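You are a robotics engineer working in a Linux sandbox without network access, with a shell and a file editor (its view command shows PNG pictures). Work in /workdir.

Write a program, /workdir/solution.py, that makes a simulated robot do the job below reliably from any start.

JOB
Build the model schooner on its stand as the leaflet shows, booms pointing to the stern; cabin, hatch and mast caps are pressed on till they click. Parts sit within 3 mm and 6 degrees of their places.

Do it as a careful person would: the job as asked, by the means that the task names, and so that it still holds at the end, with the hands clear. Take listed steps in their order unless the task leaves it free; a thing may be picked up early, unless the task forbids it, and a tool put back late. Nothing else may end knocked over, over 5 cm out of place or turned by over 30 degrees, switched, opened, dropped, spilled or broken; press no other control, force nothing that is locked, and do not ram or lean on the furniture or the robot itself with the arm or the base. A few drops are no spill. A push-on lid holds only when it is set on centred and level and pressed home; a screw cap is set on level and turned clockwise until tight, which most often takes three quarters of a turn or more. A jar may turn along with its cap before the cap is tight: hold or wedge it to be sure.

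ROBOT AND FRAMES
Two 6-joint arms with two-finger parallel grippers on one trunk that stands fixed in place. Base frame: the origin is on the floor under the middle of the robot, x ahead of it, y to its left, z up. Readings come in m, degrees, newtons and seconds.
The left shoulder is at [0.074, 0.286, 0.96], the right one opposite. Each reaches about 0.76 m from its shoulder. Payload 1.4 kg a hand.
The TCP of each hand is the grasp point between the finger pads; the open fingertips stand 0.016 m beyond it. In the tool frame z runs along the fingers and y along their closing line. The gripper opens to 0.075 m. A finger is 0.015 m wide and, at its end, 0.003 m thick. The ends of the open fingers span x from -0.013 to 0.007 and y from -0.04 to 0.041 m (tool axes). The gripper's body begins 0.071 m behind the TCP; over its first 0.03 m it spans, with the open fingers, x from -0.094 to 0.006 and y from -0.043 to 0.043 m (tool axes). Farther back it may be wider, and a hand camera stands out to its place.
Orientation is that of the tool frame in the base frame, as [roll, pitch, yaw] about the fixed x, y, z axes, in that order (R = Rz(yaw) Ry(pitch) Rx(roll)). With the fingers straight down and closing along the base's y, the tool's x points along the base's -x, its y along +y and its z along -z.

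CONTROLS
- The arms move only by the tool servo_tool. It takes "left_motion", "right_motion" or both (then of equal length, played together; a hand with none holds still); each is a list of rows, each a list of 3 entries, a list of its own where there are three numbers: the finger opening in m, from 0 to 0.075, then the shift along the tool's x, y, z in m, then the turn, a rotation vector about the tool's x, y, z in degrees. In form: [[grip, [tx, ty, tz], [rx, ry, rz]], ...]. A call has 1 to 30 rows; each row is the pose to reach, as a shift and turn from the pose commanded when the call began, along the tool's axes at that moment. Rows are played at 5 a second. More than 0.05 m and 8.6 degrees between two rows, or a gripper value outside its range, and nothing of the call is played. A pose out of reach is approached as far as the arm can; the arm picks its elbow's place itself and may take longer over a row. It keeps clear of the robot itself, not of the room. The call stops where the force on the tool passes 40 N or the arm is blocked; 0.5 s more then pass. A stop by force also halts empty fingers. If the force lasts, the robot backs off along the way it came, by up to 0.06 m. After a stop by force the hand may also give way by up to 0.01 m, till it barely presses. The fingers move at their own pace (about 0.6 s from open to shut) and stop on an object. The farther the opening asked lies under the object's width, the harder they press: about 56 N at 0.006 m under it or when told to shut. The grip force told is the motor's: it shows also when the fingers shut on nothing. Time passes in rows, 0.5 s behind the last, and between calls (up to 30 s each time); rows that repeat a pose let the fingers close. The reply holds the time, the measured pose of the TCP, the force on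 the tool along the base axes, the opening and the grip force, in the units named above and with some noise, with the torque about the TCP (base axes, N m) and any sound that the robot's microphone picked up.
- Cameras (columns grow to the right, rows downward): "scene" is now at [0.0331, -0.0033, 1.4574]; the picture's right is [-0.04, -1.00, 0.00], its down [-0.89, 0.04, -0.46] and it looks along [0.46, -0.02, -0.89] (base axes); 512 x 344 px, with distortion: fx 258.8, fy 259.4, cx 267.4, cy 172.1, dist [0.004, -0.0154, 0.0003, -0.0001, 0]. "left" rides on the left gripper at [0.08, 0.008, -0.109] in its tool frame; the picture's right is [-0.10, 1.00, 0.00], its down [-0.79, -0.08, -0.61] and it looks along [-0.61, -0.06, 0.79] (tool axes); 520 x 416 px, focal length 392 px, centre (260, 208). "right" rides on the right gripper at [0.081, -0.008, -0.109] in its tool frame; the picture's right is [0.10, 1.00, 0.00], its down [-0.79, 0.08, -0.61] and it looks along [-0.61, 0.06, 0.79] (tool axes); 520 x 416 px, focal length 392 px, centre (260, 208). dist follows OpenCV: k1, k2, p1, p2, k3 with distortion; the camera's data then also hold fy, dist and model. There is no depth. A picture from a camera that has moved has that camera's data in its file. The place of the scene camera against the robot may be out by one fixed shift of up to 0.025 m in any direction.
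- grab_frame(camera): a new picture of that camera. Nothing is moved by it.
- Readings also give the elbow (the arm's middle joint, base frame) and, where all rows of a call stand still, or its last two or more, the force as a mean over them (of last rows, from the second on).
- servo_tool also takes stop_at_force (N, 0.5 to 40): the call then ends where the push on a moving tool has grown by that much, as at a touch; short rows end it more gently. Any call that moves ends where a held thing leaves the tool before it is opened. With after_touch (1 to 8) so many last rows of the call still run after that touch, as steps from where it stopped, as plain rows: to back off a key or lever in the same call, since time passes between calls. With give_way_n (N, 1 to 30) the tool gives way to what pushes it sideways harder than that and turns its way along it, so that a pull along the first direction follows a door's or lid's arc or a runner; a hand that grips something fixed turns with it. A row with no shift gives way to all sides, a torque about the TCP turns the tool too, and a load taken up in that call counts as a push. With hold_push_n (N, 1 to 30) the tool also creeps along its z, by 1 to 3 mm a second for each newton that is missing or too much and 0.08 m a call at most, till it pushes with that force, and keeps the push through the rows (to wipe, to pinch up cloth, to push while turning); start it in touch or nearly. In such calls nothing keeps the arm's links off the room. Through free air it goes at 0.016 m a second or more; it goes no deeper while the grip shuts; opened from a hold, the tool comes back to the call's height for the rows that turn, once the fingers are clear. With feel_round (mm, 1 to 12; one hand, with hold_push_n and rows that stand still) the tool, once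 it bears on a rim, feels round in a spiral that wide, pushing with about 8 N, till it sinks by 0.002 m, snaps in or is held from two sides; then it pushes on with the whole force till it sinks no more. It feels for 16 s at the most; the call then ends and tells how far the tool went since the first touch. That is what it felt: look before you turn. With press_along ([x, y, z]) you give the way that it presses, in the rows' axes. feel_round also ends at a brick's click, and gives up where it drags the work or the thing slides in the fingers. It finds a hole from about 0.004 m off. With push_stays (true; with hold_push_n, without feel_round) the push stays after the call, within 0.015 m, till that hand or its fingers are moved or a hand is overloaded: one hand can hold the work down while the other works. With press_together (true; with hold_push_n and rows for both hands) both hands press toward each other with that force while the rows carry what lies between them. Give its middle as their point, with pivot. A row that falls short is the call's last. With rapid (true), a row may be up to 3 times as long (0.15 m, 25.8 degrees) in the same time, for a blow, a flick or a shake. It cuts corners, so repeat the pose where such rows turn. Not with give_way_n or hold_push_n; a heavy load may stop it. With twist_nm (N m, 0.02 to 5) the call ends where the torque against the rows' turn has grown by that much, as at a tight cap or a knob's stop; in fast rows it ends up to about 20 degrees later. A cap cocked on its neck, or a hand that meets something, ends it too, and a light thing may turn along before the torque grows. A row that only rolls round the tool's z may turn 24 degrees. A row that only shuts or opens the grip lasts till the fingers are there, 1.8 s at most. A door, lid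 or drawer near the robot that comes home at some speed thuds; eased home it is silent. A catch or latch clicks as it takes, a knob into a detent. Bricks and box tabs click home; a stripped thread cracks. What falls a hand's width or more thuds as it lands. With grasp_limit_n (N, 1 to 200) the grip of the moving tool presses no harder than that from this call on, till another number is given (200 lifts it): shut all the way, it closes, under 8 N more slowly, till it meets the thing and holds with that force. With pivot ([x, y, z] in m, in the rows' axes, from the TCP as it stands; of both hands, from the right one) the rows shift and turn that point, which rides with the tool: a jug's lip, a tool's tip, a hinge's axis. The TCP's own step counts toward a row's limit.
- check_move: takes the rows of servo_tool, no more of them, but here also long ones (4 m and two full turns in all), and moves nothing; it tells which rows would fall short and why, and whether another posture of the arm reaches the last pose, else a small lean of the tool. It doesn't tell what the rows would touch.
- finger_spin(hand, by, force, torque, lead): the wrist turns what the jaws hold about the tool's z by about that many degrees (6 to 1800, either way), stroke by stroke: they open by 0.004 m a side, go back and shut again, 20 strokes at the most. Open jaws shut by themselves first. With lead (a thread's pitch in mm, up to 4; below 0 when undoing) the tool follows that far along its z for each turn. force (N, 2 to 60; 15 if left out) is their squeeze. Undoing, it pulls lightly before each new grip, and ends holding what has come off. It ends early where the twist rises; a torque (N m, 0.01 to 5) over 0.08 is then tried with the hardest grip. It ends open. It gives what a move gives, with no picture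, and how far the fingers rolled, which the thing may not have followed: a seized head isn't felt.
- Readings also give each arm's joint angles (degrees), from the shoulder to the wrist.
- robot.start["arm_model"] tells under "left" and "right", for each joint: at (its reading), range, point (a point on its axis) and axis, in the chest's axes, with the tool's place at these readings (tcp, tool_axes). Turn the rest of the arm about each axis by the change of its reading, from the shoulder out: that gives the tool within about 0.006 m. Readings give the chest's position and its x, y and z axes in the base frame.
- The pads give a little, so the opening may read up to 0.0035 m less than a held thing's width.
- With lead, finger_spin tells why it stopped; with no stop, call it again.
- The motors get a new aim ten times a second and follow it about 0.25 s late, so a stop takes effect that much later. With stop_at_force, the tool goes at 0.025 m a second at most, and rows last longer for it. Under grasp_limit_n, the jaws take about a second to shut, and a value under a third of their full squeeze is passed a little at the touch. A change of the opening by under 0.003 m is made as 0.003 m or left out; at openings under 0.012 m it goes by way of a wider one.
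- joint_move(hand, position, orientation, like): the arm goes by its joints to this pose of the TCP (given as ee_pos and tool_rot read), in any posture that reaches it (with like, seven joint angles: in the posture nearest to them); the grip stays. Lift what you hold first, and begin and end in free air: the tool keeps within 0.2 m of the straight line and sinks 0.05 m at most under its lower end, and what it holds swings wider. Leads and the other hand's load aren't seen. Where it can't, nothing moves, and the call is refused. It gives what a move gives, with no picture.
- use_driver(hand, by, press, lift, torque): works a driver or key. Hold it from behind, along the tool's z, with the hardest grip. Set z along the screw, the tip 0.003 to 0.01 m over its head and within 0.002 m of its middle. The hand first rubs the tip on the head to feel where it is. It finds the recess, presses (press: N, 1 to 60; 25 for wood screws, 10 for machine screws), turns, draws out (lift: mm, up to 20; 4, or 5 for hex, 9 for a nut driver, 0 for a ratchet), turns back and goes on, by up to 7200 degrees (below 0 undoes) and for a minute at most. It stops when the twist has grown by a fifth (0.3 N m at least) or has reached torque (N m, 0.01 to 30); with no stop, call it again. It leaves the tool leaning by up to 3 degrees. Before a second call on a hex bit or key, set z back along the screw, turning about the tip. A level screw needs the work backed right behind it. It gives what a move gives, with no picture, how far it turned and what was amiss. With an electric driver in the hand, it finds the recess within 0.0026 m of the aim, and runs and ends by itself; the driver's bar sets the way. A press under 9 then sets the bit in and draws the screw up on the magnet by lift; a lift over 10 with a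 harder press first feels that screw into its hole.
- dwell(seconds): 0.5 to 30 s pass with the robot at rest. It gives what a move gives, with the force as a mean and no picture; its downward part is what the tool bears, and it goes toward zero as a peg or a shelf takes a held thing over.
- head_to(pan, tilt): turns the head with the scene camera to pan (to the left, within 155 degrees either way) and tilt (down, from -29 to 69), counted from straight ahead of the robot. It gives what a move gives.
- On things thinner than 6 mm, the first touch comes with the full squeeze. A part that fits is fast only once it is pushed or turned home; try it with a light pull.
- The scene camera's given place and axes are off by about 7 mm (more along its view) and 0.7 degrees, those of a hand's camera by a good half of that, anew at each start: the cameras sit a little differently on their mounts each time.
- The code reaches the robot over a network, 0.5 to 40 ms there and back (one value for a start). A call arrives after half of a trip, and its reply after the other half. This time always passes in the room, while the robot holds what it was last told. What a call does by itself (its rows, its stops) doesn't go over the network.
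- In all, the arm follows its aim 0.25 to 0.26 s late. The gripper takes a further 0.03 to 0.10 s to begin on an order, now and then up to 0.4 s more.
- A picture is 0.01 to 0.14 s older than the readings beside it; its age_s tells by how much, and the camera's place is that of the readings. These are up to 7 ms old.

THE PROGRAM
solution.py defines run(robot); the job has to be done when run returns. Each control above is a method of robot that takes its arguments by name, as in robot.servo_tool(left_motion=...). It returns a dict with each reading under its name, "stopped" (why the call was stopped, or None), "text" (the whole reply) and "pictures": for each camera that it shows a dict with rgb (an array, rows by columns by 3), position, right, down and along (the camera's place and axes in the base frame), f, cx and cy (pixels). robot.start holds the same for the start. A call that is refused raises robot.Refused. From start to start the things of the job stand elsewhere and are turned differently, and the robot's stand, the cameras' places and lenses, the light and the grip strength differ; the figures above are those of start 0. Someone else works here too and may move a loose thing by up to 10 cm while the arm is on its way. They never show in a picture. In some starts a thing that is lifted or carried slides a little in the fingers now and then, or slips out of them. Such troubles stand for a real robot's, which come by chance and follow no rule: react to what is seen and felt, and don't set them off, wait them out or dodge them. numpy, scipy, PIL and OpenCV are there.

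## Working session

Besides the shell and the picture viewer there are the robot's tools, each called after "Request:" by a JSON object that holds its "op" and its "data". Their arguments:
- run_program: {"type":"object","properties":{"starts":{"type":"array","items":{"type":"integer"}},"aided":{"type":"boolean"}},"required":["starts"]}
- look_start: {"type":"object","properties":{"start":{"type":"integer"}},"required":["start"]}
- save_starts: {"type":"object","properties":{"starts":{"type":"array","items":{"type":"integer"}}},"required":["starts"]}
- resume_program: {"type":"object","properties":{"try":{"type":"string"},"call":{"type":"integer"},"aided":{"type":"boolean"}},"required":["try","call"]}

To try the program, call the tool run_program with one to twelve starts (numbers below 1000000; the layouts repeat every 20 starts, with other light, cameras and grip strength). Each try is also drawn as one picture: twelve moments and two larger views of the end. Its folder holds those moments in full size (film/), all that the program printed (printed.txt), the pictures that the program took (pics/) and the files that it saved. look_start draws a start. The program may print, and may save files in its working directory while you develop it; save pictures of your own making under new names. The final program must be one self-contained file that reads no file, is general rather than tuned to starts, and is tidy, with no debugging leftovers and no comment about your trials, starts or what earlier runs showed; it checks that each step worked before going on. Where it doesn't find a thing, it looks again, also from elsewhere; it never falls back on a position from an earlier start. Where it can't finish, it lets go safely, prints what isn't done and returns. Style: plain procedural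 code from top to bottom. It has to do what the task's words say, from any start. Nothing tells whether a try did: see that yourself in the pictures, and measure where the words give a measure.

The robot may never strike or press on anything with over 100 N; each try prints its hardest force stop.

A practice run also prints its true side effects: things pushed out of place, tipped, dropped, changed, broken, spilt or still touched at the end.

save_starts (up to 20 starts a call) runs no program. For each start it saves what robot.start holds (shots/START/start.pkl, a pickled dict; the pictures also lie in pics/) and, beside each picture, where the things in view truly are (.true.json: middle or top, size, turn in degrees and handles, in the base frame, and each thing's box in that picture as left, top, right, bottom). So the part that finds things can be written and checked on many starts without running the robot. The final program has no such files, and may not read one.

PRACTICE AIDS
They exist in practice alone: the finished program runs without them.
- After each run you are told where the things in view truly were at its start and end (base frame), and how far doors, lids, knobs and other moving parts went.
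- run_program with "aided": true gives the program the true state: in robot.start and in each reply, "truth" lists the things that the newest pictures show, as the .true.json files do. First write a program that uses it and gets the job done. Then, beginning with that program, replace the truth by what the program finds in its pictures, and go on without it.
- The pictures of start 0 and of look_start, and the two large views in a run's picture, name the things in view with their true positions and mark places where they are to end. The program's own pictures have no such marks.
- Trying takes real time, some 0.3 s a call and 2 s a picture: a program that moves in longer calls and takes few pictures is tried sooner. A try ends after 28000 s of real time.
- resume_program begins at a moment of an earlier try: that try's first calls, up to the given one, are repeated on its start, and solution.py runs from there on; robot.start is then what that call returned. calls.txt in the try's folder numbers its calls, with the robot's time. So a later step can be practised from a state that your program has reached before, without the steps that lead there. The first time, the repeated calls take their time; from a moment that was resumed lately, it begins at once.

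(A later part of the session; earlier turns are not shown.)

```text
truly, at the end (base frame, m): model stand middle [0.477, -0.028, 0.794], turned -76.0 degrees; black keel middle [0.475, -0.023, 0.774], turned -76.0 degrees; red hull plank middle [0.476, -0.027, 0.786], turned -76.0 degrees; white hull plank middle [0.477, -0.029, 0.798], turned -76.0 degrees; yellow hull plank middle [0.478, -0.031, 0.81], turned -76.0 degrees; blue hull plank middle [0.478, -0.033, 0.822], turned -76.0 degrees; model deck middle [0.478, -0.033, 0.833], turned -76.0 degrees; model helm middle [0.45, 0.08, 0.845], turned -76.0 degrees; model cask middle [0.506, -0.094, 0.841], turned 26.0 degrees; model cask middle [0.483, -0.1, 0.841], turned 156.0 degrees; model bowsprit middle [0.512, -0.163, 0.838], turned -73.0 degrees; jib sail middle [0.503, -0.132, 0.889], turned -79.0 degrees; model mast middle [0.488, -0.067, 0.891], turned -122.0 degrees; model mast middle [0.469, 0.006, 0.892], turned -129.0 degrees; large gaff sail middle [0.459, 0.048, 0.916], turned -76.0 degrees; small gaff sail middle [0.481, -0.04, 0.913], turned -77.0 degrees
3]
2314   press 15 [-3.2 -2.2 -3.8] [0.9, 0.7, 14.3]
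2316   heard snap
2316   press 19 [-4.6 -3.3 -5.8] [-0.1, -1.2, 17.5]
2322   #406 check cap 0.56/0.79/43 s2 mast 0.95/1.02/14 s0 n7
2322   #407 check cap 0.67/0.93/44 s3 mast 0.82/0.90/9 s3 n10
2322   seat cap [ 0.   0.1  0.3 -0.1  0.1 -0. ]
2322 FITTED fore cap
2333   #408 ship deck 0.72/0.89/135 s1 n20 bad keel
2339   #409 ship deck 0.77/1.04/126 s1 n20
The schooner is built.
END clock 2346.8 pics 409 calls 1180 real 5416 cpu 484 fitted 19
..................................................................................................................................................................................................................................................................................................................................................................................................................................................................................................................................................................................................................................................................................................................................................................................................................................................................................................................................................................................................................................................................................................................................................................................................................................................................................................................................................................................................................................................................................................................................................................................................................................................................................................................................................................................................................................................................................................................................................................................................................................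..............................................

start 247: the program ran to its end; ended at 2032 s after 1007 calls; force stops 0; side effects: none; picture: runs/020_start247/film.png
truly, at the start (base frame, m): model stand middle [0.504, 0.087, 0.794], turned -29.0 degrees; black keel middle [0.388, -0.088, 0.746], turned 153.0 degrees; red hull plank middle [0.217, -0.111, 0.746], turned 93.0 degrees; white hull plank middle [0.665, 0.353, 0.746], turned 140.0 degrees; yellow hull plank middle [0.397, 0.322, 0.746], turned -88.0 degrees; blue hull plank middle [0.324, 0.334, 0.746], turned -88.0 degrees; model deck middle [0.223, 0.269, 0.745], turned -101.0 degrees; model helm middle [0.49, -0.025, 0.747], turned -62.0 degrees; model cask middle [0.45, -0.121, 0.765], turned -76.0 degrees; model bowsprit middle [0.278, 0.088, 0.746], turned 93.0 degrees; jib sail middle [0.49, -0.387, 0.815], turned -88.0 degrees; model mast middle [0.485, -0.252, 0.817], turned -88.0 degrees; model mast middle [0.487, -0.307, 0.817], turned -88.0 degrees; large gaff sail middle [0.31, -0.276, 0.817], turned -87.0 degrees; small gaff sail middle [0.425, -0.386, 0.813], turned -88.0 degrees; model cabin middle [0.304, -0.153, 0.749], turned 89.0 degrees
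truly, at the end (base frame, m): model stand middle [0.433, 0.127, 0.794], turned -115.0 degrees; black keel middle [0.435, 0.132, 0.774], turned -115.0 degrees; red hull plank middle [0.434, 0.128, 0.786], turned -115.0 degrees; white hull plank middle [0.432, 0.125, 0.798], turned -115.0 degrees; yellow hull plank middle [0.432, 0.123, 0.81], turned -115.0 degrees; blue hull plank middle [0.431, 0.122, 0.822], turned -115.0 degrees; model deck middle [0.431, 0.122, 0.833], turned -115.0 degrees; model helm middle [0.48, 0.227, 0.845], turned -115.0 degrees; model cask middle [0.393, 0.067, 0.842], turned 59.0 degrees; model cask middle [0.414, 0.057, 0.842], turned 93.0 degrees; model bowsprit middle [0.374, 0.001, 0.838], turned -115.0 degrees; jib sail middle [0.388, 0.029, 0.889], turned -115.0 degrees; model mast middle [0.448, 0.158, 0.892], turned -44.0 degrees; model mast middle [0.416, 0.088, 0.891], turned -50.0 degrees; large gaff sail middle [0.465, 0.198, 0.916], turned -113.0 degrees; small gaff sail middle [0.428, 0.114, 0.913], turned -115.0 degrees
ped cap None 0.61 0.91 [ 0.1  0.   1.4  0.   0.5 -1.1]
2015   #340 check cap 0.63/0.91/35 s1 mast 0.80/0.87/12 s1 n9
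2015   #341 check cap 0.63/0.91/44 s4 mast 0.86/0.74/14 s1 n8
2015   seat cap [ 0.2 -0.2  1.2  0.8 -0.5 -4.9]
2015 FITTED fore cap
2019   slipped mast None 0.97 1.05 [-0.   0.1  0.  -1.3 -0.8 -0.1]
2019   #342 ship deck 0.79/1.12/145 s1 n21
2023   #343 ship deck 0.79/1.07/89 s1 n17 bad white 
The schooner is built.
END clock 2031.8 pics 343 calls 1008 real 4723 cpu 404 fitted 19
................................................................................................................................................................................................................................................................................................................................................................................................................................................................................................................................................................................................................................................................................................................................................................................................................................................................................................................................................................................................................................................................................................................................................................................................................................................................................................................................................................................................................................................................................................................................................................................................................................................................................................................................................................................................................................................................................................................................................................................................................................................................................

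start 251: the program ran to its end; ended at 2001 s after 1005 calls; force stops 1, the hardest at 55 N; side effects: none; picture: runs/020_start251/film.png
truly, at the start (base frame, m): model stand middle [0.529, 0.294, 0.794], turned -163.0 degrees; black keel middle [0.268, 0.153, 0.746], turned 92.0 degrees; red hull plank middle [0.361, 0.165, 0.746], turned -92.0 degrees; white hull plank middle [0.682, 0.55, 0.746], turned 1.0 degrees; yellow hull plank middle [0.427, 0.546, 0.746], turned -85.0 degrees; blue hull plank middle [0.349, 0.485, 0.746], turned -84.0 degrees; model deck middle [0.238, 0.535, 0.745], turned -89.0 degrees; model helm middle [0.277, 0.258, 0.747], turned -34.0 degrees; model cask middle [0.655, -0.016, 0.753], turned -90.0 degrees; model cask middle [0.481, 0.115, 0.753], turned -145.0 degrees; model bowsprit middle [0.592, -0.022, 0.746], turned 117.0 degrees; jib sail middle [0.564, -0.156, 0.815], turned -85.0 degrees; model mast middle [0.551, -0.021, 0.817], turned -85.0 degrees; model mast middle [0.556, -0.075, 0.817], turned -85.0 degrees; large gaff sail middle [0.514, -0.05, 0.817], turned -88.0 degrees; small gaff sail middle [0.499, -0.158, 0.813], turned -85.0 degrees
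truly, at the end (base frame, m): model stand middle [0.456, 0.218, 0.794], turned -94.0 degrees; black keel middle [0.456, 0.223, 0.774], turned -94.0 degrees; red hull plank middle [0.456, 0.219, 0.786], turned -94.0 degrees; white hull plank middle [0.456, 0.216, 0.798], turned -94.0 degrees; yellow hull plank middle [0.456, 0.214, 0.81], turned -94.0 degrees; blue hull plank middle [0.456, 0.213, 0.822], turned -94.0 degrees; model deck middle [0.456, 0.212, 0.833], turned -94.0 degrees; model helm middle [0.464, 0.328, 0.844], turned -94.0 degrees; model cask middle [0.44, 0.148, 0.842], turned -67.0 degrees; model cask middle [0.463, 0.146, 0.842], turned 171.0 degrees; model bowsprit middle [0.447, 0.079, 0.838], turned -92.0 degrees; jib sail middle [0.449, 0.111, 0.889], turned -94.0 degrees; model mast middle [0.458, 0.251, 0.891], turned -132.0 degrees; model mast middle [0.453, 0.176, 0.892], turned -74.0 degrees; large gaff sail middle [0.462, 0.294, 0.917], turned -96.0 degrees; small gaff sail middle [0.454, 0.204, 0.913], turned -91.0 degrees
   0.3 -1.2  0. ]
1975   slipped small gaff None 0.5 0.92 [ 0.   0.   0.  -0.  -0.3  5.3]
1975   #340 check large  0.56/0.84/159 s3 mast 0.61/0.86/23 s1 n9
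1980   #341 check large  0.54/0.83/191 s2 mast 0.88/1.08/19 s0 n15
1980   seat large gaff [-0.1  0.2  0.1 -0.3  0.1 -1.6]
1980 FITTED large gaff
1984   #342 ship deck 0.75/0.99/121 s1 n19 bad keel
1991   #343 ship deck 0.80/1.07/83 s1 n20 bad white  keel
The schooner is built.
END clock 2001.3 pics 343 calls 1006 real 4664 cpu 391 fitted 19
................................................................................................................................................................................................................................................................................................................................................................................................................................................................................................................................................................................................................................................................................................................................................................................................................................................................................................................................................................................................................................................................................................................................................................................................................................................................................................................................................................................................................................................................................................................................................................................................................................................................................................................................................................................................................................................................................................................................................................................................................................................................................

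start 252: the program ran to its end; ended at 2481 s after 1252 calls; force stops 0; side effects: none; picture: runs/020_start252/film.png
truly, at the start (base frame, m): model stand middle [0.574, 0.119, 0.794], turned -47.0 degrees; black keel middle [0.291, 0.109, 0.746], turned -87.0 degrees; red hull plank middle [0.369, -0.006, 0.746], turned -87.0 degrees; yellow hull plank middle [0.499, 0.414, 0.746], turned 88.0 degrees; blue hull plank middle [0.413, 0.316, 0.746], turned -89.0 degrees; model deck middle [0.321, 0.426, 0.745], turned 87.0 degrees; model helm middle [0.49, -0.131, 0.747], turned -42.0 degrees; model cask middle [0.484, -0.489, 0.753], turned 70.0 degrees; model cask middle [0.377, -0.087, 0.765], turned 30.0 degrees; model bowsprit middle [0.461, -0.048, 0.746], turned 139.0 degrees; jib sail middle [0.579, -0.393, 0.815], turned -89.0 degrees; model mast middle [0.578, -0.257, 0.817], turned -89.0 degrees; model mast middle [0.579, -0.312, 0.817], turned -89.0 degrees; large gaff sail middle [0.537, -0.286, 0.817], turned -100.0 degrees; small gaff sail middle [0.515, -0.39, 0.813], turned -89.0 degrees; model cabin middle [0.33, -0.208, 0.757], turned -7.0 degrees
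truly, at the end (base frame, m): model stand middle [0.473, 0.01, 0.794], turned -93.0 degrees; black keel middle [0.473, 0.016, 0.774], turned -93.0 degrees; white hull plank middle [0.473, 0.009, 0.798], turned -93.0 degrees; yellow hull plank middle [0.472, 0.007, 0.81], turned -93.0 degrees; blue hull plank middle [0.472, 0.004, 0.822], turned -93.0 degrees; model deck middle [0.472, 0.004, 0.833], turned -93.0 degrees; model helm middle [0.479, 0.121, 0.844], turned -94.0 degrees; model cask middle [0.457, -0.061, 0.842], turned 151.0 degrees; model bowsprit middle [0.466, -0.13, 0.838], turned -91.0 degrees; jib sail middle [0.466, -0.097, 0.889], turned -96.0 degrees; model mast middle [0.479, 0.045, 0.892], turned -18.0 degrees; model mast middle [0.472, -0.032, 0.892], turned -26.0 degrees; large gaff sail middle [0.499, 0.085, 0.915], turned -117.0 degrees; small gaff sail middle [0.472, -0.003, 0.913], turned -90.0 degrees; model cabin middle [0.477, 0.076, 0.848], turned -94.0 degrees; cargo hatch middle [0.472, 0.004, 0.845], turned 87.0 degrees
.1  0.5 -0.  -0.2 -0.1 -1.9]
2449 FITTED helm
2455   #428 ship deck 0.69/0.96/149 s3 n21 bad tray
2462   slipped mast None 0.54 0.92 [-0.   0.1  0.  -1.4 -0.2 -0.1]
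2462   #429 ship deck 0.69/1.00/52 s4 n16 bad white 
2466   #430 check large  0.47/0.76/208 s2 mast 0.73/1.02/51 s1 n12
2471   #431 check large  0.48/0.61/184 s2 mast 0.63/0.85/22 s3 n15
2471   seat large gaff [ -0.2  -0.2   0.3  -2.4  -1.3 -22.6]
Not done: large gaff
END clock 2480.8 pics 431 calls 1253 real 5605 cpu 436 fitted 18
................................................................................................................................................................................................................................................................................................................................................................................................................................................................................................................................................................................................................................................................................................................................................................................................................................................................................................................................................................................................................................................................................................................................................................................................................................................................................................................................................................................................................................................................................................................................................................................................................................................................................................................................................................................................................................................................................................................................................................................................................................................................................

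start 254: the program ran to its end; ended at 3173 s after 1417 calls; force stops 0; side effects: none; picture: runs/020_start254/film.png
truly, at the start (base frame, m): model stand middle [0.54, 0.117, 0.794], turned 25.0 degrees; black keel middle [0.238, -0.056, 0.746], turned 79.0 degrees; red hull plank middle [0.335, -0.006, 0.746], turned -93.0 degrees; white hull plank middle [0.614, 0.344, 0.746], turned -68.0 degrees; yellow hull plank middle [0.443, 0.397, 0.746], turned -92.0 degrees; blue hull plank middle [0.35, 0.322, 0.746], turned -93.0 degrees; model deck middle [0.265, 0.327, 0.745], turned -96.0 degrees; model helm middle [0.307, -0.161, 0.747], turned 28.0 degrees; model cask middle [0.272, -0.422, 0.747], turned 148.0 degrees; model cask middle [0.615, -0.125, 0.753], turned -165.0 degrees; model bowsprit middle [0.566, -0.083, 0.746], turned 96.0 degrees; jib sail middle [0.491, -0.362, 0.815], turned -93.0 degrees; model mast middle [0.498, -0.226, 0.817], turned -93.0 degrees; large gaff sail middle [0.45, -0.25, 0.817], turned -72.0 degrees; small gaff sail middle [0.427, -0.355, 0.813], turned -93.0 degrees; model cabin middle [0.32, -0.274, 0.773], turned -128.0 degrees
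truly, at the end (base frame, m): model stand middle [0.413, 0.075, 0.794], turned -111.0 degrees; black keel middle [0.414, 0.08, 0.774], turned -111.0 degrees; red hull plank middle [0.413, 0.076, 0.786], turned -111.0 degrees; white hull plank middle [0.412, 0.074, 0.798], turned -111.0 degrees; yellow hull plank middle [0.411, 0.072, 0.81], turned -111.0 degrees; blue hull plank middle [0.41, 0.07, 0.822], turned -112.0 degrees; model deck middle [0.411, 0.07, 0.833], turned -111.0 degrees; model helm middle [0.281, 0.195, 0.748], turned 63.0 degrees; model bowsprit middle [0.361, -0.054, 0.838], turned -115.0 degrees; jib sail middle [0.375, -0.025, 0.889], turned -108.0 degrees; model mast middle [0.426, 0.108, 0.892], turned -100.0 degrees; model mast middle [0.398, 0.037, 0.892], turned -67.0 degrees; large gaff sail middle [0.44, 0.149, 0.916], turned -109.0 degrees; small gaff sail middle [0.409, 0.064, 0.913], turned -112.0 degrees; model cabin middle [0.436, 0.137, 0.848], turned -111.0 degrees; cargo hatch middle [0.41, 0.07, 0.845], turned 70.0 degrees
0.1]
3139   width 12.6 of 13.7 moved [-0.3  0.3 -0.1]
3142   down 0 [-0.1 -0.9 -0. ]
3148   #500 check small  0.53/0.84/52 s4 mast 0.89/1.04/30 s1 n11 bad stand
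3156   #501 check small  0.46/0.73/161 s1 mast 0.84/1.10/37 s1 n12
3156   seat small gaff [ 0.2  0.1  0.2 -0.1  0.3 -0.5]
3156 FITTED small gaff
3160   #502 ship deck 0.79/1.04/169 s2 n17
3169   #503 ship deck 0.77/1.04/81 s1 n13
Not done: helm, port cask, starboard cask
END clock 3173.0 pics 503 calls 1418 real 8248 cpu 1996 fitted 16
................................................................................................................................................................................................................................................................................................................................................................................................................................................................................................................................................................................................................................................................................................................................................................................................................................................................................................................................................................................................................................................................................................................................................................................................................................................................................................................................................................................................................................................................................................................................................................................................................................................................................................................................................................................................................................................................................................................................................................................................................................................................................

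start 255: the program ran to its end; ended at 2010 s after 1051 calls; force stops 0; side effects: none; picture: runs/020_start255/film.png
truly, at the start (base frame, m): model stand middle [0.569, 0.091, 0.794], turned -50.0 degrees; black keel middle [0.267, 0.123, 0.746], turned -79.0 degrees; red hull plank middle [0.385, 0.04, 0.746], turned -101.0 degrees; white hull plank middle [0.634, 0.382, 0.746], turned -94.0 degrees; yellow hull plank middle [0.513, 0.359, 0.746], turned -84.0 degrees; blue hull plank middle [0.378, 0.395, 0.746], turned -90.0 degrees; model deck middle [0.29, 0.41, 0.745], turned -93.0 degrees; model helm middle [0.38, 0.025, 0.759], turned 90.0 degrees; model cask middle [0.54, -0.075, 0.753], turned 65.0 degrees; model cask middle [0.242, -0.3, 0.753], turned 176.0 degrees; model bowsprit middle [0.632, -0.136, 0.746], turned 60.0 degrees; jib sail middle [0.538, -0.315, 0.815], turned -91.0 degrees; model mast middle [0.54, -0.179, 0.817], turned -91.0 degrees; model mast middle [0.539, -0.234, 0.817], turned -91.0 degrees; large gaff sail middle [0.501, -0.203, 0.817], turned -95.0 degrees; small gaff sail middle [0.473, -0.311, 0.813], turned -91.0 degrees
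truly, at the end (base frame, m): model stand middle [0.478, 0.078, 0.794], turned -87.0 degrees; black keel middle [0.478, 0.083, 0.774], turned -87.0 degrees; red hull plank middle [0.478, 0.079, 0.786], turned -87.0 degrees; white hull plank middle [0.478, 0.076, 0.798], turned -87.0 degrees; yellow hull plank middle [0.478, 0.074, 0.81], turned -87.0 degrees; blue hull plank middle [0.478, 0.073, 0.822], turned -87.0 degrees; model deck middle [0.478, 0.072, 0.833], turned -88.0 degrees; model helm middle [0.473, 0.189, 0.844], turned -88.0 degrees; model cask middle [0.493, 0.007, 0.842], turned 173.0 degrees; model cask middle [0.469, 0.006, 0.842], turned 115.0 degrees; model bowsprit middle [0.484, -0.062, 0.838], turned -86.0 degrees; jib sail middle [0.482, -0.029, 0.889], turned -88.0 degrees; model mast middle [0.476, 0.112, 0.892], turned 18.0 degrees; model mast middle [0.479, 0.035, 0.891], turned -12.0 degrees; large gaff sail middle [0.475, 0.156, 0.916], turned -89.0 degrees; small gaff sail middle [0.478, 0.063, 0.913], turned -88.0 degrees
1980   heard snap
1980   press 23 [-5.8  0.7 -8.4] [0.2, 0.6, 21.0]
1988   slipped large gaff None 0.82 0.88 [-0.  -0.   0.  -0.   0.1 -0.6]
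1988   #378 check cap 0.53/0.82/48 s1 mast 0.34/0.57/14 s0 n9
1988   #379 check cap 0.67/0.95/44 s21 mast unseen n6
1988   seat cap [ 0.2 -0.   0.5  0.1  0.4 -0. ]
1988 FITTED fore cap
1996   #380 ship deck 0.75/1.07/132 s1 n20
2005   #381 ship deck 0.68/0.97/59 s2 n17
The schooner is built.
END clock 2010.4 pics 381 calls 1052 real 4910 cpu 391 fitted 19
................................................................................................................................................................................................................................................................................................................................................................................................................................................................................................................................................................................................................................................................................................................................................................................................................................................................................................................................................................................................................................................................................................................................................................................................................................................................................................................................................................................................................................................................................................................................................................................................................................................................................................................................................................................................................................................................................................................................................................................................................................................................................

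start 256: the program ran to its end; ended at 2149 s after 1072 calls; force stops 0; side effects: none; picture: runs/020_start256/film.png
truly, at the start (base frame, m): model stand middle [0.5, 0.105, 0.794], turned 82.0 degrees; black keel middle [0.321, 0.092, 0.746], turned -91.0 degrees; red hull plank middle [0.392, 0.007, 0.746], turned -83.0 degrees; white hull plank middle [0.619, 0.39, 0.746], turned -132.0 degrees; yellow hull plank middle [0.469, 0.401, 0.746], turned -88.0 degrees; blue hull plank middle [0.394, 0.348, 0.746], turned -89.0 degrees; model deck middle [0.28, 0.385, 0.745], turned -85.0 degrees; model helm middle [0.611, -0.118, 0.747], turned 166.0 degrees; model cask middle [0.386, -0.45, 0.747], turned 65.0 degrees; model cask middle [0.584, -0.044, 0.753], turned -9.0 degrees; model bowsprit middle [0.674, -0.275, 0.746], turned -4.0 degrees; model mast middle [0.555, -0.203, 0.817], turned -89.0 degrees; model mast middle [0.556, -0.258, 0.817], turned -89.0 degrees; large gaff sail middle [0.514, -0.235, 0.817], turned -95.0 degrees; small gaff sail middle [0.492, -0.336, 0.813], turned -89.0 degrees; model cabin middle [0.341, -0.226, 0.773], turned 82.0 degrees
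truly, at the end (base frame, m): model stand middle [0.473, 0.043, 0.794], turned -86.0 degrees; black keel middle [0.472, 0.048, 0.774], turned -86.0 degrees; red hull plank middle [0.472, 0.044, 0.786], turned -86.0 degrees; white hull plank middle [0.473, 0.041, 0.798], turned -86.0 degrees; yellow hull plank middle [0.473, 0.039, 0.81], turned -86.0 degrees; blue hull plank middle [0.473, 0.038, 0.822], turned -86.0 degrees; model deck middle [0.473, 0.037, 0.833], turned -86.0 degrees; model helm middle [0.465, 0.154, 0.844], turned -86.0 degrees; model cask middle [0.466, -0.029, 0.842], turned 35.0 degrees; model cask middle [0.49, -0.028, 0.842], turned -71.0 degrees; model bowsprit middle [0.482, -0.096, 0.838], turned -87.0 degrees; jib sail middle [0.481, -0.064, 0.889], turned -86.0 degrees; model mast middle [0.47, 0.078, 0.892], turned -11.0 degrees; model mast middle [0.476, 0.001, 0.892], turned -121.0 degrees; large gaff sail middle [0.466, 0.121, 0.916], turned -85.0 degrees; small gaff sail middle [0.476, 0.029, 0.913], turned -88.0 degrees
 0.1 2.3]
2117   down 0 [ 0.9  0.5 -0. ]
2122   slipped small gaff None 0.68 0.78 [-0.   0.  -0.   0.3 -0.  -2.8]
2122   #374 check large  0.54/0.72/88 s2 mast 0.76/0.75/21 s1 n12
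2130   #375 check large  0.62/0.93/217 s3 mast 0.79/1.05/28 s1 n12
2130   seat large gaff [-0.2  0.1  0.1 -0.   0.3  1.3]
2130 FITTED large gaff
2134   #376 ship deck 0.87/1.13/102 s1 n20
2143   #377 ship deck 0.75/1.04/106 s2 n19
The schooner is built.
END clock 2148.6 pics 377 calls 1073 real 4921 cpu 442 fitted 19
................................................................................................................................................................................................................................................................................................................................................................................................................................................................................................................................................................................................................................................................................................................................................................................................................................................................................................................................................................................................................................................................................................................................................................................................................................................................................................................................................................................................................................................................................................................................................................................................................................................................................................................................................................................................................................................................................................................................................................................................................................................................................

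start 257: the program ran to its end; ended at 2231 s after 1162 calls; force stops 0; side effects: none; picture: runs/020_start257/film.png
truly, at the start (base frame, m): model stand middle [0.559, 0.114, 0.794], turned 109.0 degrees; black keel middle [0.308, 0.035, 0.746], turned -84.0 degrees; red hull plank middle [0.424, -0.013, 0.746], turned -87.0 degrees; white hull plank middle [0.687, 0.399, 0.746], turned -70.0 degrees; yellow hull plank middle [0.509, 0.428, 0.746], turned 98.0 degrees; blue hull plank middle [0.408, 0.323, 0.746], turned -88.0 degrees; model deck middle [0.327, 0.345, 0.745], turned -89.0 degrees; model helm middle [0.538, -0.108, 0.747], turned -122.0 degrees; model cask middle [0.345, -0.508, 0.747], turned -1.0 degrees; model cask middle [0.364, -0.124, 0.753], turned -44.0 degrees; model bowsprit middle [0.493, -0.483, 0.746], turned -174.0 degrees; jib sail middle [0.596, -0.38, 0.815], turned -88.0 degrees; model mast middle [0.591, -0.244, 0.817], turned -88.0 degrees; model mast middle [0.593, -0.299, 0.817], turned -88.0 degrees; large gaff sail middle [0.506, -0.276, 0.817], turned -89.0 degrees; small gaff sail middle [0.532, -0.379, 0.813], turned -88.0 degrees
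truly, at the end (base frame, m): model stand middle [0.412, 0.039, 0.794], turned -82.0 degrees; black keel middle [0.411, 0.044, 0.774], turned -82.0 degrees; red hull plank middle [0.412, 0.04, 0.786], turned -82.0 degrees; white hull plank middle [0.412, 0.037, 0.798], turned -82.0 degrees; yellow hull plank middle [0.413, 0.035, 0.81], turned -82.0 degrees; blue hull plank middle [0.413, 0.033, 0.822], turned -82.0 degrees; model deck middle [0.413, 0.033, 0.833], turned -82.0 degrees; model helm middle [0.396, 0.149, 0.844], turned -81.0 degrees; model cask middle [0.41, -0.034, 0.842], turned -17.0 degrees; model cask middle [0.434, -0.03, 0.842], turned -42.0 degrees; model bowsprit middle [0.432, -0.099, 0.838], turned -80.0 degrees; jib sail middle [0.426, -0.067, 0.889], turned -84.0 degrees; model mast middle [0.408, 0.073, 0.892], turned -67.0 degrees; model mast middle [0.418, -0.003, 0.892], turned 14.0 degrees; large gaff sail middle [0.402, 0.117, 0.916], turned -83.0 degrees; small gaff sail middle [0.415, 0.025, 0.913], turned -84.0 degrees
2194   down 0 [ 0.2  0.9 -0.2]
2200   slipped mast None 0.73 0.89 [ 0.   0.   0.  -0.4  0.4 -0. ]
2200   #390 check large  0.58/0.83/92 s3 mast 0.78/0.90/22 s4 n11
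2209   #391 check large  0.62/0.93/192 s7 mast 0.71/0.94/26 s1 n13
2209   seat large gaff [ 0.2  0.1  0.2  0.2 -0.  -0.8]
2209 FITTED large gaff
2214   #392 ship deck 0.78/1.06/122 s2 n18
2226   #393 ship deck 0.67/0.94/102 s1 n21 bad red pl keel
The schooner is built.
END clock 2231.3 pics 393 calls 1163 real 5144 cpu 394 fitted 19
................................................................................................................................................................................................................................................................................................................................................................................................................................................................................................................................................................................................................................................................................................................................................................................................................................................................................................................................................................................................................................................................................................................................................................................................................................................................................................................................................................................................................................................................................................................................................................................................................................................................................................................................................................................................................................................................................................................................................................................................................................................................................

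start 259: the program ran to its end; ended at 2284 s after 1148 calls; force stops 0; side effects: none; picture: runs/020_start259/film.png
truly, at the start (base frame, m): model stand middle [0.502, -0.057, 0.794], turned -38.0 degrees; black keel middle [0.257, -0.05, 0.746], turned -84.0 degrees; red hull plank middle [0.34, -0.051, 0.746], turned 92.0 degrees; white hull plank middle [0.663, 0.341, 0.746], turned 163.0 degrees; yellow hull plank middle [0.474, 0.327, 0.746], turned -93.0 degrees; blue hull plank middle [0.398, 0.343, 0.746], turned -93.0 degrees; model deck middle [0.262, 0.28, 0.745], turned -93.0 degrees; model helm middle [0.443, -0.49, 0.747], turned 115.0 degrees; model cask middle [0.333, -0.126, 0.765], turned -130.0 degrees; model bowsprit middle [0.277, 0.112, 0.746], turned 136.0 degrees; jib sail middle [0.509, -0.392, 0.815], turned -93.0 degrees; model mast middle [0.515, -0.256, 0.817], turned -93.0 degrees; model mast middle [0.512, -0.311, 0.817], turned -93.0 degrees; large gaff sail middle [0.482, -0.287, 0.817], turned -93.0 degrees; small gaff sail middle [0.444, -0.385, 0.813], turned -93.0 degrees; model cabin middle [0.374, -0.229, 0.773], turned 7.0 degrees
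truly, at the end (base frame, m): model stand middle [0.42, 0.018, 0.794], turned -93.0 degrees; red hull plank middle [0.42, 0.019, 0.786], turned -93.0 degrees; white hull plank middle [0.42, 0.016, 0.798], turned -93.0 degrees; yellow hull plank middle [0.42, 0.014, 0.81], turned -93.0 degrees; blue hull plank middle [0.42, 0.013, 0.822], turned -93.0 degrees; model deck middle [0.42, 0.012, 0.833], turned -93.0 degrees; model helm middle [0.426, 0.129, 0.844], turned -93.0 degrees; model cask middle [0.429, -0.054, 0.842], turned -68.0 degrees; model cask middle [0.405, -0.053, 0.842], turned -15.0 degrees; model bowsprit middle [0.412, -0.121, 0.838], turned -94.0 degrees; jib sail middle [0.415, -0.089, 0.889], turned -93.0 degrees; model mast middle [0.422, 0.052, 0.892], turned 14.0 degrees; model mast middle [0.419, -0.024, 0.892], turned 102.0 degrees; large gaff sail middle [0.425, 0.096, 0.916], turned -94.0 degrees; small gaff sail middle [0.422, 0.005, 0.913], turned -96.0 degrees; model cabin middle [0.424, 0.084, 0.848], turned 87.0 degrees
miss [0.7 0.3 0.3]
2251   width 12.5 of 13.7 moved [-0.4  0.1 -0.7]
2256   down 0 [ 0.2  1.1 -0.1]
2261   #408 check large  0.64/0.86/96 s1 mast 0.81/0.97/19 s1 n12
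2268   #409 check large  0.51/0.74/202 s1 mast 0.87/1.13/32 s3 n18
2268   seat large gaff [-0.  -0.   0.  -0.1 -0.3 -0.8]
2268 FITTED large gaff
2271   #410 ship deck 0.79/1.05/126 s1 n18
2279   #411 ship deck 0.89/1.16/91 s1 n19 bad yellow keel
The schooner is built.
END clock 2283.6 pics 411 calls 1149 real 5467 cpu 440 fitted 19
................................................................................................................................................................................................................................................................................................................................................................................................................................................................................................................................................................................................................................................................................................................................................................................................................................................................................................................................................................................................................................................................................................................................................................................................................................................................................................................................................................................................................................................................................................................................................................................................................................................................................................................................................................................................................................................................................................................................................................................................................................................................................
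```

```bash
cd /workdir && for s in 241 242 244 247 251 252 254 255 256 257 259; do echo "== $s"; grep -n "Trouble:\|Giving\|Not done\|adjust\|force" runs/020_start$s/printed.txt | cut -c1-130 | awk '{k=$0; sub(/^[0-9]+:/,"",k); if(k!=p) print; p=k}' | head -40; done
```

```text
== 241
95:Trouble: the keel has slipped out of the fingers
97:Trouble: the right arm was stopped: stopped in row 1 (right hand): the held thing left the tool; the commanded pose is now the 
188:Trouble: there is no way to move the white plank
271:Trouble: the right arm was stopped: stopped in row 5 (right hand): the held thing left the tool; the commanded pose is now the
514:Trouble: no room for the fingers at the cask
764:Trouble: the small gaff doesn't sit as it should
982:2395 adjust small gaff right [2.  4.8]
== 242
371:Trouble: there is no way to move the helm
389:Trouble: no room for the fingers at the helm
402:Trouble: the fingers missed the helm
412:Trouble: the grips on the helm keep failing
428:Trouble: there is no way to move the helm
== 244
156:Trouble: there is no way to move the white plank
227:Trouble: the blue plank isn't where it was
378:Trouble: there is no way to move the helm
425:Trouble: the fingers missed the helm
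441:Trouble: there is no way to move the helm
552:Trouble: the helm doesn't sit as it should
554:1497 adjust helm left [1.  6.9]
565:Trouble: the helm doesn't sit as it should
567:1524 adjust helm left [2.5 1.1]
== 247
126:Trouble: there is no way to move the red plank
306:Trouble: there is no way to move the hatch
334:Trouble: the hatch doesn't go there as it is held
384:Trouble: the fingers missed the helm
== 251
348:Trouble: the left arm was stopped: stopped in row 1 (left hand): the force on the tool passed its limit at 55 N (the readings 
388:Trouble: the helm doesn't sit as it should
390:1113 adjust helm left [0.7 8.5]
414:Trouble: there is no way to move the bowsprit
770:1949 adjust large gaff left [3.6 4.3]
== 252
188:Trouble: there is no way to move the white plank
827:2012 adjust large gaff right [4.4 4.8]
830:Trouble: the large gaff isn't where it was
833:2034 adjust large gaff right [4.3 4.8]
918:Trouble: the left arm didn't get where it was sent
942:Trouble: the helm doesn't sit as it should
944:2348 adjust helm left [0.7 5.5]
956:Trouble: the helm doesn't sit as it should
958:2388 adjust helm right [ 0.8 11.7]
971:Trouble: the helm doesn't sit as it should
973:2425 adjust helm left [ 0.5 16. ]
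991:Not done: large gaff
== 254
77:Trouble: the stand isn't where it was
636:Trouble: the left arm didn't get where it was sent
909:Trouble: there is no way to move the cask
948:Trouble: the fingers missed the cask
993:Trouble: there is no way to move the cask
1028:Trouble: there is no way to move the helm
1037:Trouble: there is no way to move the cask
1095:2992 adjust large gaff right [4.4 5.6]
1116:Trouble: there is no way to move the cask
1208:3093 adjust small gaff right [2.5 5.3]
1220:Not done: helm, port cask, starboard cask
== 255
165:Trouble: there is no way to move the white plank
408:Trouble: the helm doesn't sit as it should
410:1116 adjust helm left [ 1. 10.]
489:Trouble: the bowsprit doesn't sit as it should
== 256
417:Trouble: there is no way to move the jib
451:Trouble: there is no way to move the bowsprit
816:2094 adjust large gaff left [5.3 6.5]
== 257
156:Trouble: there is no way to move the white plank
424:Trouble: the fingers missed the helm
832:Trouble: the main cap hasn't clicked
887:Trouble: the fore cap doesn't sit as it should
889:2109 adjust cap left [2.3 0.8]
908:2174 adjust large gaff left [5.6 7.1]
== 259
202:Trouble: the right arm didn't get where it was sent
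886:2237 adjust large gaff left [13.6 19.3]
```

```bash
cd /workdir && sed -n 812,992p runs/020_start252/printed.txt | cut -c1-170
```

```text
1968   press 7 [-0.1 -0.6 -0.9] [1.7, 1.7, 6.4]
1969   press 11 [-1.7 -1.7 -1.8] [2.2, 0.4, 9.6]
1970   press 15 [-1.  -2.3 -3.3] [3.0, 1.4, 14.2]
1972   heard snap
1972   press 19 [-2.3 -1.4 -5.3] [0.5, 0.5, 17.6]
1979   #357 check cap 0.51/0.72/35 s5 mast 0.71/0.83/14 s3 n7
1979   slipped large gaff None 0.81 0.89 [-0.  -0.   0.  -0.5  0.1 -0.5]
1979   #358 check cap 0.81/1.08/44 s5 mast unseen n11
1979   seat cap [ 0.3  0.1  0.5 -0.1  0.2 -0. ]
1979 FITTED fore cap
1988   #359 ship deck 0.75/1.03/121 s2 n20 bad helm
1997   #360 ship deck 0.78/1.09/81 s1 n20
2006   #361 check large  0.60/0.89/209 s0 mast 0.55/0.83/18 s2 n11 bad helm yellow white 
2012   #362 check large  0.42/0.67/193 s2 mast 0.68/0.91/36 s13 n13
2012   seat large gaff [ 0.3 -0.3  0.  -0.8  0.3 -4.8]
2012 adjust large gaff right [4.4 4.8]
2020   #363 hover large  unseen n7 bad jib
2023   #364 hover large  unseen n7 bad jib
Trouble: the large gaff isn't where it was
2023 TROUBLE 
2034   #365 confirm large  0.58/0.88/199 s2 n19 bad bowspr helm
2034 adjust large gaff right [4.3 4.8]
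2045   #366 hover large  unseen n7 bad jib
2047   #367 hover large  unseen n7 bad jib
2050   grip miss [-0.1  0.5  2.4]
2052   grip miss [-0.3  0.5  1. ]
2054   width 12.5 of 13.7 moved [ 0.2 -0.1 -1. ]
2058   down 0 [-0.  -0.8 -0.4]
2063   slipped stand None 0.75 0.87 [ 0.1  1.8 -0.  -0.  -0.   0.1]
2063   slipped mast None 0.48 0.6 [ 0.2 -0.2  0.1  2.1  2.3  0.1]
2063   #368 check large  0.72/0.90/51 s5 mast unseen n7 bad cap
2067   #369 check large  0.39/0.62/197 s2 mast 0.78/1.01/27 s5 n12 bad helm blue p white 
2067   seat large gaff [ 0.1 -0.   0.1 -0.5 -0.  -0.7]
2067 FITTED large gaff
2076   #370 ship deck 0.64/0.91/154 s3 n21 bad white  keel helm
2085   #371 ship deck 0.84/1.13/83 s0 n19
2090   #372 check helm BAD 0.08/0.21/44 s1 deck 0.74/0.97/71 s3 n12
2097   #373 check helm BAD 0.11/0.23/42 s2 deck 0.73/0.98/69 s1 n10
2097   seat helm [-0.2 -0.1 -2.4  0.   0.   0.9]
2106   #374 confirm helm BAD 0.05/0.18/61 s2 n8 bad white 
2111   #375 confirm helm BAD 0.09/0.16/52 s1 n19 bad red pl keel
2114   #376 survey n11 bad keel
2118   #377 survey n5
2130   #378 survey n12
2136   #379 survey n18
2150   inspect helm [472.2 128.6 846.9] #380 #381 helm 0.43/0.73/20 helm 0.45/0.71/16
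2150 THINGS missing [] off ('stand',) ('helm',)
2150 helm left legs 3  value 18.6 width 10.8 tilt 39 to [ 378.6 -263.8  764. ]
2160   #382 hover helm 0.40/0.62/55 s3 n5
2162   #383 hover helm 0.41/0.63/56 s3 n5
2167   grip miss [1.5 0.1 1.5]
2169   grip miss [-1.4 -0.9 -2.9]
2172   grip miss [-0.5 -0.9 -1. ]
2173   width 10.6 of 10.8 moved [-1.1  0.5 -2.1]
2174   #384 lifted helm BAD 0.22/0.38/42 s8 n5
2186   slipped helm None 0.31 0.67 [11.1  1.6  0.1 -2.5 10.7  1.8]
2186   #385 over helm 0.42/0.67/58 s19 tray 0.69/0.92/131 s2 n2
2194   slipped helm None 0.58 0.75 [-0.   0.   0.7  0.1 -9.5  0.7]
2194   #386 right helm 0.55/0.75/57 s5 tray 0.79/1.15/177 s0 n2
2194   seen [-6.5 -0.3  6.8]
2197   #387 right helm 0.52/0.77/56 s3 tray 0.60/0.95/120 s1 n7
2197   seen [-6.8 -0.3  7. ]
2200   run in 0.7 6.5
2203   run in 0.7 5.4
2203   #388 right helm 0.51/0.75/59 s1 tray 0.60/0.96/118 s0 n6
2203   #389 left helm 0.33/0.60/59 s8 tray 0.61/0.92/122 s11 n2
2203   seen [0.3 0.4 5.3]
2206   run in 1.3 7.8
2208   run in 0.8 4.0
2208   #390 right helm 0.50/0.72/59 s1 tray 0.60/0.94/118 s0 n6
2208   #391 left helm 0.33/0.58/60 s5 tray 0.61/0.91/123 s9 n2
2208   seen [ 0.8 -0.4  3.9]
2211   peck 0 0 [-2.9  0.9 -0.5]
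2213   peck 0 2.5 [ 0.1  0.6 -9.3]
2213   #392 right helm 0.40/0.60/28 s1 tray 0.62/0.96/106 s1 n4
2213   #393 left helm 0.40/0.62/45 s9 tray 0.58/0.77/118 s17 n2
2213   seen [-0.4  0.4 -7.9]
2214   down 0 [-1.5  0.6  1. ]
2216   down 1 [-0.7  0.9 -0.1]
2220 helm right legs 2  value 11.7 width 10.8 tilt 2 to [ 378.6 -263.7  764. ]
2232   #394 hover helm 0.46/0.75/34 s2 n2
2234   #395 hover helm 0.35/0.64/35 s4 n2
2238   grip miss [ 0.9  0.1 -0.7]
2239   width 10.6 of 10.8 moved [0.4 0.3 0.8]
2241   #396 lifted helm 0.46/0.70/28 s5 n2
2249   #397 over helm 0.45/0.69/29 s4 tray 0.78/1.14/141 s2 n2
2258   #398 left helm 0.47/0.70/50 s2 tray 0.56/0.78/229 s2 n3
2258   seen [-1.4  0.2 10.8]
2264   #399 left helm 0.39/0.58/42 s1 tray 0.59/0.92/168 s0 n7
2264   seen [-1.2  0.3 10.9]
2267   run in 0.1 6.1
2267   #400 left helm 0.40/0.60/40 s2 tray 0.58/0.93/164 s0 n7
2267   #401 right helm 0.47/0.71/28 s7 tray 0.77/1.11/127 s1 n2
2267   seen [-0.1  0.2  6.3]
2271   peck 0 0 [-0.4  0.2 -8.3]
2271   #402 left helm BAD 0.27/0.38/45 s2 tray 0.57/0.92/147 s0 n7
2271   #403 right helm 0.43/0.66/24 s1 tray 0.75/1.09/106 s1 n2
2271   seen [ 0.2  0.2 -8.2]
2272   down 0 [-0.2 -0.3  0.3]
2277 helm left legs 1  value 6.5 width 20.8 tilt 57 to [474.7 119.7 837.5]
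2288   #404 hover helm 0.52/0.68/28 s6 n2
2291   #405 hover helm 0.55/0.66/28 s2 n2
2294   grip miss [-0.5 -0.2 -0.7]
2295   width 18.2 of 20.8 moved [0.2 0.4 0.4]
2297   #406 lifted helm 0.49/0.64/42 s1 n2
2297   hard way 0.005 77
Trouble: the left arm didn't get where it was sent
2306 TROUBLE 
2306 helm left legs 1  value 3.1 width 20.8 tilt 69 to [474.7 119.6 837.5]
2314   #407 over helm 0.48/0.62/40 s1 deck 0.49/0.66/46 s3 n10 bad cap mast cap large 
2325   #408 right helm 0.54/0.80/51 s5 deck 0.68/0.95/46 s4 n10 bad white 
2325   seen [-0.7 -0.3  7.8]
2329   slipped mast None 0.81 1.03 [ 0.1  0.1  0.  -1.5  1.2 -0.1]
2329   #409 right helm 0.56/0.85/51 s3 deck 0.73/1.06/72 s5 n13 bad large 
2329   seen [-0.6  0.1  7.7]
2333   run in 1.0 6.5
2335   run in 0.4 6.7
2335   #410 right helm 0.58/0.88/47 s2 deck 0.71/1.02/72 s5 n13 bad large 
2335   #411 left helm 0.49/0.67/40 s1 deck 0.48/0.64/46 s2 n10 bad mast cap small  large 
2335   seen [ 0.3 -0.2  7.2]
2340   peck 0 0 [-0.5 -0.2 -8.3]
2340   slipped helm None 0.67 0.8 [-1.1  0.   1.1  0.   1.8 -0. ]
2340   #412 right helm 0.59/0.80/40 s1 deck 0.72/1.02/60 s3 n13 bad large 
2340   #413 left helm 0.40/0.51/26 s2 deck 0.55/0.67/32 s1 n11 bad cap small  large 
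2340   seen [ 0.6  0.4 -8.3]
2344   down 0 [ 0.3 -0.2  0.2]
2348   slipped helm None 0.64 0.76 [-0.  -0.   0.9  1.6 -0.4 -8.3]
2348   #414 check helm 0.49/0.76/49 s4 deck 0.74/1.05/62 s1 n13 bad large 
2348   #415 check helm 0.47/0.61/30 s2 deck 0.52/0.56/40 s2 n14 bad cask white  cap mast cap small  large 
2348   seat helm [ 0.1 -0.   0.7 -0.4 -1.4 -5.3]
Trouble: the helm doesn't sit as it should
2348 TROUBLE 
2348 adjust helm left [0.7 5.5]
2365   #416 hover helm 0.37/0.58/19 s1 n5 bad large 
2368   #417 hover helm 0.35/0.57/15 s4 n5 bad large 
2371   grip miss [ 0.1 -0.5 -0.2]
2373   width 18.2 of 20.8 moved [ 0.5 -0.5 -0. ]
2375   down 0 [-0.5  0.4  0.5]
2376   down 1 [-1.4  0.5 -0.4]
2380   #418 check helm 0.40/0.63/18 s2 deck 0.64/0.73/26 s1 n5 bad large 
2388   slipped large gaff None 0.41 0.84 [  0.    0.   -0.   -0.1  -0.6 -23.6]
2388   slipped helm None 0.67 0.88 [ 0.  -0.   0.3  0.4  0.3  9. ]
2388   #419 check helm 0.59/0.88/52 s3 deck 0.68/0.93/56 s1 n6
2388   seat helm [-0.2  0.2  0.3  0.2 -0.9 11.6]
Trouble: the helm doesn't sit as it should
2388 TROUBLE 
2388 adjust helm right [ 0.8 11.7]
2397   #420 hover helm 0.57/0.85/25 s1 n9
2400   slipped helm None 0.78 0.92 [-0.1 -0.   0.2  0.1 -0.7 -3.4]
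2400   #421 hover helm 0.66/0.92/24 s2 n9 bad white 
2403   grip miss [-1.  -0.7 -0.8]
2405   grip miss [-0.2 -0.2  0.6]
2407   width 12.5 of 14.0 moved [ 0.2 -0.  -0.8]
2409   down 0 [ 0.3  0.5 -0.1]
2413   slipped small gaff None 0.74 0.87 [-0.   0.  -0.  -0.6 -0.6  1.8]
2413   #422 check helm 0.58/0.82/26 s7 deck 0.49/0.79/44 s2 n10
2425   slipped helm None 0.58 0.74 [ 0.2  0.3  0.3 -0.8  0.7 16. ]
2425   #423 check helm 0.46/0.74/49 s6 deck 0.71/0.95/31 s0 n6 bad yellow
2425   seat helm [ 0.3  0.2  0.4  0.1  0.7 16. ]
Trouble: the helm doesn't sit as it should
2425 TROUBLE 
2425 adjust helm left [ 0.5 16. ]
2430   slipped helm None 0.71 0.87 [  0.2  -0.   -3.2   0.1  -0.3 -11. ]
2430   #424 hover helm 0.56/0.87/37 s1 n9
2432   #425 hover helm 0.42/0.70/41 s11 n10
2436   grip miss [0.7 0.8 0.6]
2437   width 12.5 of 14.0 moved [-0.3 -0.5 -0.3]
2439   down 0 [-0.2 -1.6 -3.4]
2443   #426 check helm 0.45/0.71/50 s4 deck 0.69/0.94/62 s2 n10
2449   slipped large gaff None 0.69 0.76 [ 0.  -0.  -0.  -0.4  0.3  0.5]
2449   #427 check helm 0.41/0.67/54 s7 deck 0.64/0.79/49 s5 n8 bad yellow
2449   seat helm [-0.1  0.5 -0.  -0.2 -0.1 -1.9]
2449 FITTED helm
2455   #428 ship deck 0.69/0.96/149 s3 n21 bad tray
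2462   slipped mast None 0.54 0.92 [-0.   0.1  0.  -1.4 -0.2 -0.1]
2462   #429 ship deck 0.69/1.00/52 s4 n16 bad white 
2466   #430 check large  0.47/0.76/208 s2 mast 0.73/1.02/51 s1 n12
2471   #431 check large  0.48/0.61/184 s2 mast 0.63/0.85/22 s3 n15
2471   seat large gaff [ -0.2  -0.2   0.3  -2.4  -1.3 -22.6]
Not done: large gaff
END clock 2480.8 pics 431 calls 1253 real 5605 cpu 436 fitted 18
```

```bash
cd /workdir && grep -n "FITTED" runs/020_start254/printed.txt; sed -n 622,645p runs/020_start254/printed.txt | cut -c1-170; echo ...; sed -n 868,912p runs/020_start254/printed.txt | cut -c1-170
```

```text
137: 601 FITTED keel
166: 660 FITTED red plank
197: 718 FITTED white plank
223: 777 FITTED yellow plank
250: 840 FITTED blue plank
279: 901 FITTED deck
323: 984 FITTED cabin
363:1062 FITTED hatch
481:1319 FITTED helm
515:1394 FITTED bowsprit
545:1453 FITTED port cask
588:1539 FITTED starboard cask
624:1608 FITTED main mast
680:1723 FITTED foremast
736:1835 FITTED large gaff
766:1900 FITTED small gaff
801:1972 FITTED jib
837:2039 FITTED main cap
870:2100 FITTED fore cap
1109:3069 FITTED large gaff
1217:3156 FITTED small gaff
1608   #291 check mast 0.79/1.12/140 s2 deck 0.69/0.78/42 s1 n7
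1608   seat mast [-0.1 -0.1  0.2  0.2 -0.2 -0. ]
1608 FITTED main mast
1608 mast right legs 1  value 3.2 width 7.5 tilt 18 to [416.7 -16.  837.9]
1619   #292 hover mast 0.67/0.97/42 s5 n6
1621   #293 hover mast 0.72/0.99/44 s5 n6
1625   grip miss [0.7 0.1 0.3]
1626   width 6.6 of 7.5 moved [-0.7 -1.  -0.3]
1629   #294 lifted mast 0.56/0.90/57 s15 n6
1634   #295 over mast 0.61/0.95/57 s8 deck 0.74/1.01/125 s7 n11
1644   #296 left mast 0.64/0.91/71 s2 deck 0.69/0.92/102 s4 n21
1644   seen [1.3 0.3 8.3]
1644   hard way 0.005 113
1654   short row [-93.4 -20.8   7.7  67.   31.2 -94.1]
Trouble: the left arm didn't get where it was sent
1657 TROUBLE 
1657 mast right legs 1  value 3.1 width 7.5 tilt 19 to [416.7 -16.  837.9]
1659   short row [-94.4 -20.5  17.7  63.6  37.9 -92.9]
1660   short row [-101.7  -20.2   22.3   68.7   42.   -98.6]
Trouble: the left arm didn't get where it was sent
1661 TROUBLE 
1661 mast right legs 1  value 3.1 width 7.5 tilt 19 to [416.7 -16.  837.9]
1662   hard way 0.005 39
1665   short row [-97.1 -16.4   2.6  72.4  37.8 -91.8]
...
2100   #381 check cap 0.59/0.87/44 s2 mast unseen n11 bad helm cap
2100   seat cap [-0.1  0.1  0.4 -0.  -0.2  0. ]
2100 FITTED fore cap
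2107   #382 ship deck 0.74/1.00/144 s2 n21 bad helm cask cask
2112   #383 ship deck 0.71/0.97/129 s3 n20 bad helm cask cask
2117   #384 check helm BAD 0.19/0.36/52 s2 deck 0.70/0.93/67 s2 n18
2126   #385 check helm BAD 0.10/0.22/59 s8 deck 0.82/1.00/38 s0 n10
2126   seat helm [-0.2  0.5  0.5 -0.4 -0.5 -0.3]
2131   #386 check cask BAD 0.15/0.14/41 s8 deck 0.58/0.80/63 s2 n14 bad cask
2140   #387 check cask BAD 0.12/0.11/40 s10 deck 0.60/0.86/76 s1 n12 bad cask
2140   seat cask [ 0.3  0.2 -0.1  0.3 -0.2  0. ]
2144   #388 check cask BAD 0.16/0.20/31 s2 deck 0.47/0.72/52 s2 n13
2147   #389 check cask BAD 0.07/0.13/40 s0 deck 0.62/0.84/78 s2 n17 bad blue p yellow helm
2147   seat cask [ 0.4  0.2 -0.9  0.5 -0.3  0. ]
2153   #390 check large  0.65/0.97/212 s3 mast 0.83/0.96/13 s1 n11 bad helm
2159   #391 check large  0.41/0.72/201 s1 mast 0.81/1.07/36 s2 n21 bad cask helm cask
2159   seat large gaff [ 0.2 -0.4  0.2 -0.8 -0.2 -4.3]
2172   #392 confirm cask BAD 0.09/0.08/39 s0 n13
2178   #393 confirm cask BAD 0.13/0.26/24 s1 n18 bad helm cask
2182   #394 confirm cask BAD 0.08/0.09/39 s0 n14 bad blue p
2189   #395 confirm cask BAD 0.14/0.21/30 s0 n13
2204   #396 confirm helm BAD 0.17/0.27/60 s2 n9
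2210   #397 confirm helm BAD 0.18/0.40/49 s2 n12 bad blue p yellow
2214   #398 survey n13 bad keel
2219   #399 survey n12
2229   #400 survey n11
2234   #401 survey n18 bad keel
2249   inspect helm [430.  133.8 845.2] #402 #403 helm 0.41/0.70/16 helm 0.37/0.62/12
2249 THINGS missing ['cask'] off ('large ',) ('stand',) ('helm',)
2256   #404 survey n16 bad white  keel
2259   #405 survey n16 bad keel
2269   #406 survey n11
2272   #407 survey n12
2293   inspect cask [387.6 -63.3 747.6] #408 #409 cask 0.68/0.63/3 cask 0.77/0.48/1
2310   inspect cask [405.3 -46.8 845.3] #410 #411 cask 0.48/0.71/14 cask 0.35/0.57/6
2310 THINGS missing [] off ('large ',) ('stand',) ('helm',) ('cask',) ('cask',)
2310 THINGS missing [] off ('large ',) ('stand',) ('helm',) ('cask',) ('cask',)
2310   room cask 15.7 [] [-50.   86.6   0. ]
2353   #412 touch cask 0.50/0.71/18 s2 n11 bad keel
2360   touched [-1.4  1.4 -3.1]
2367   dragged [-45.6  65.3   8.7] [-50.   86.6   0. ]
Trouble: there is no way to move the cask
2369 TROUBLE 
2378   #413 survey n18 bad stand deck jib small  bowspr hatch blue p yellow large  white  helm red pl cask keel mast mast cabin
2383   #414 survey n15 bad stand hatch yellow bowspr deck blue p white  small  cabin mast keel jib mast red pl
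```

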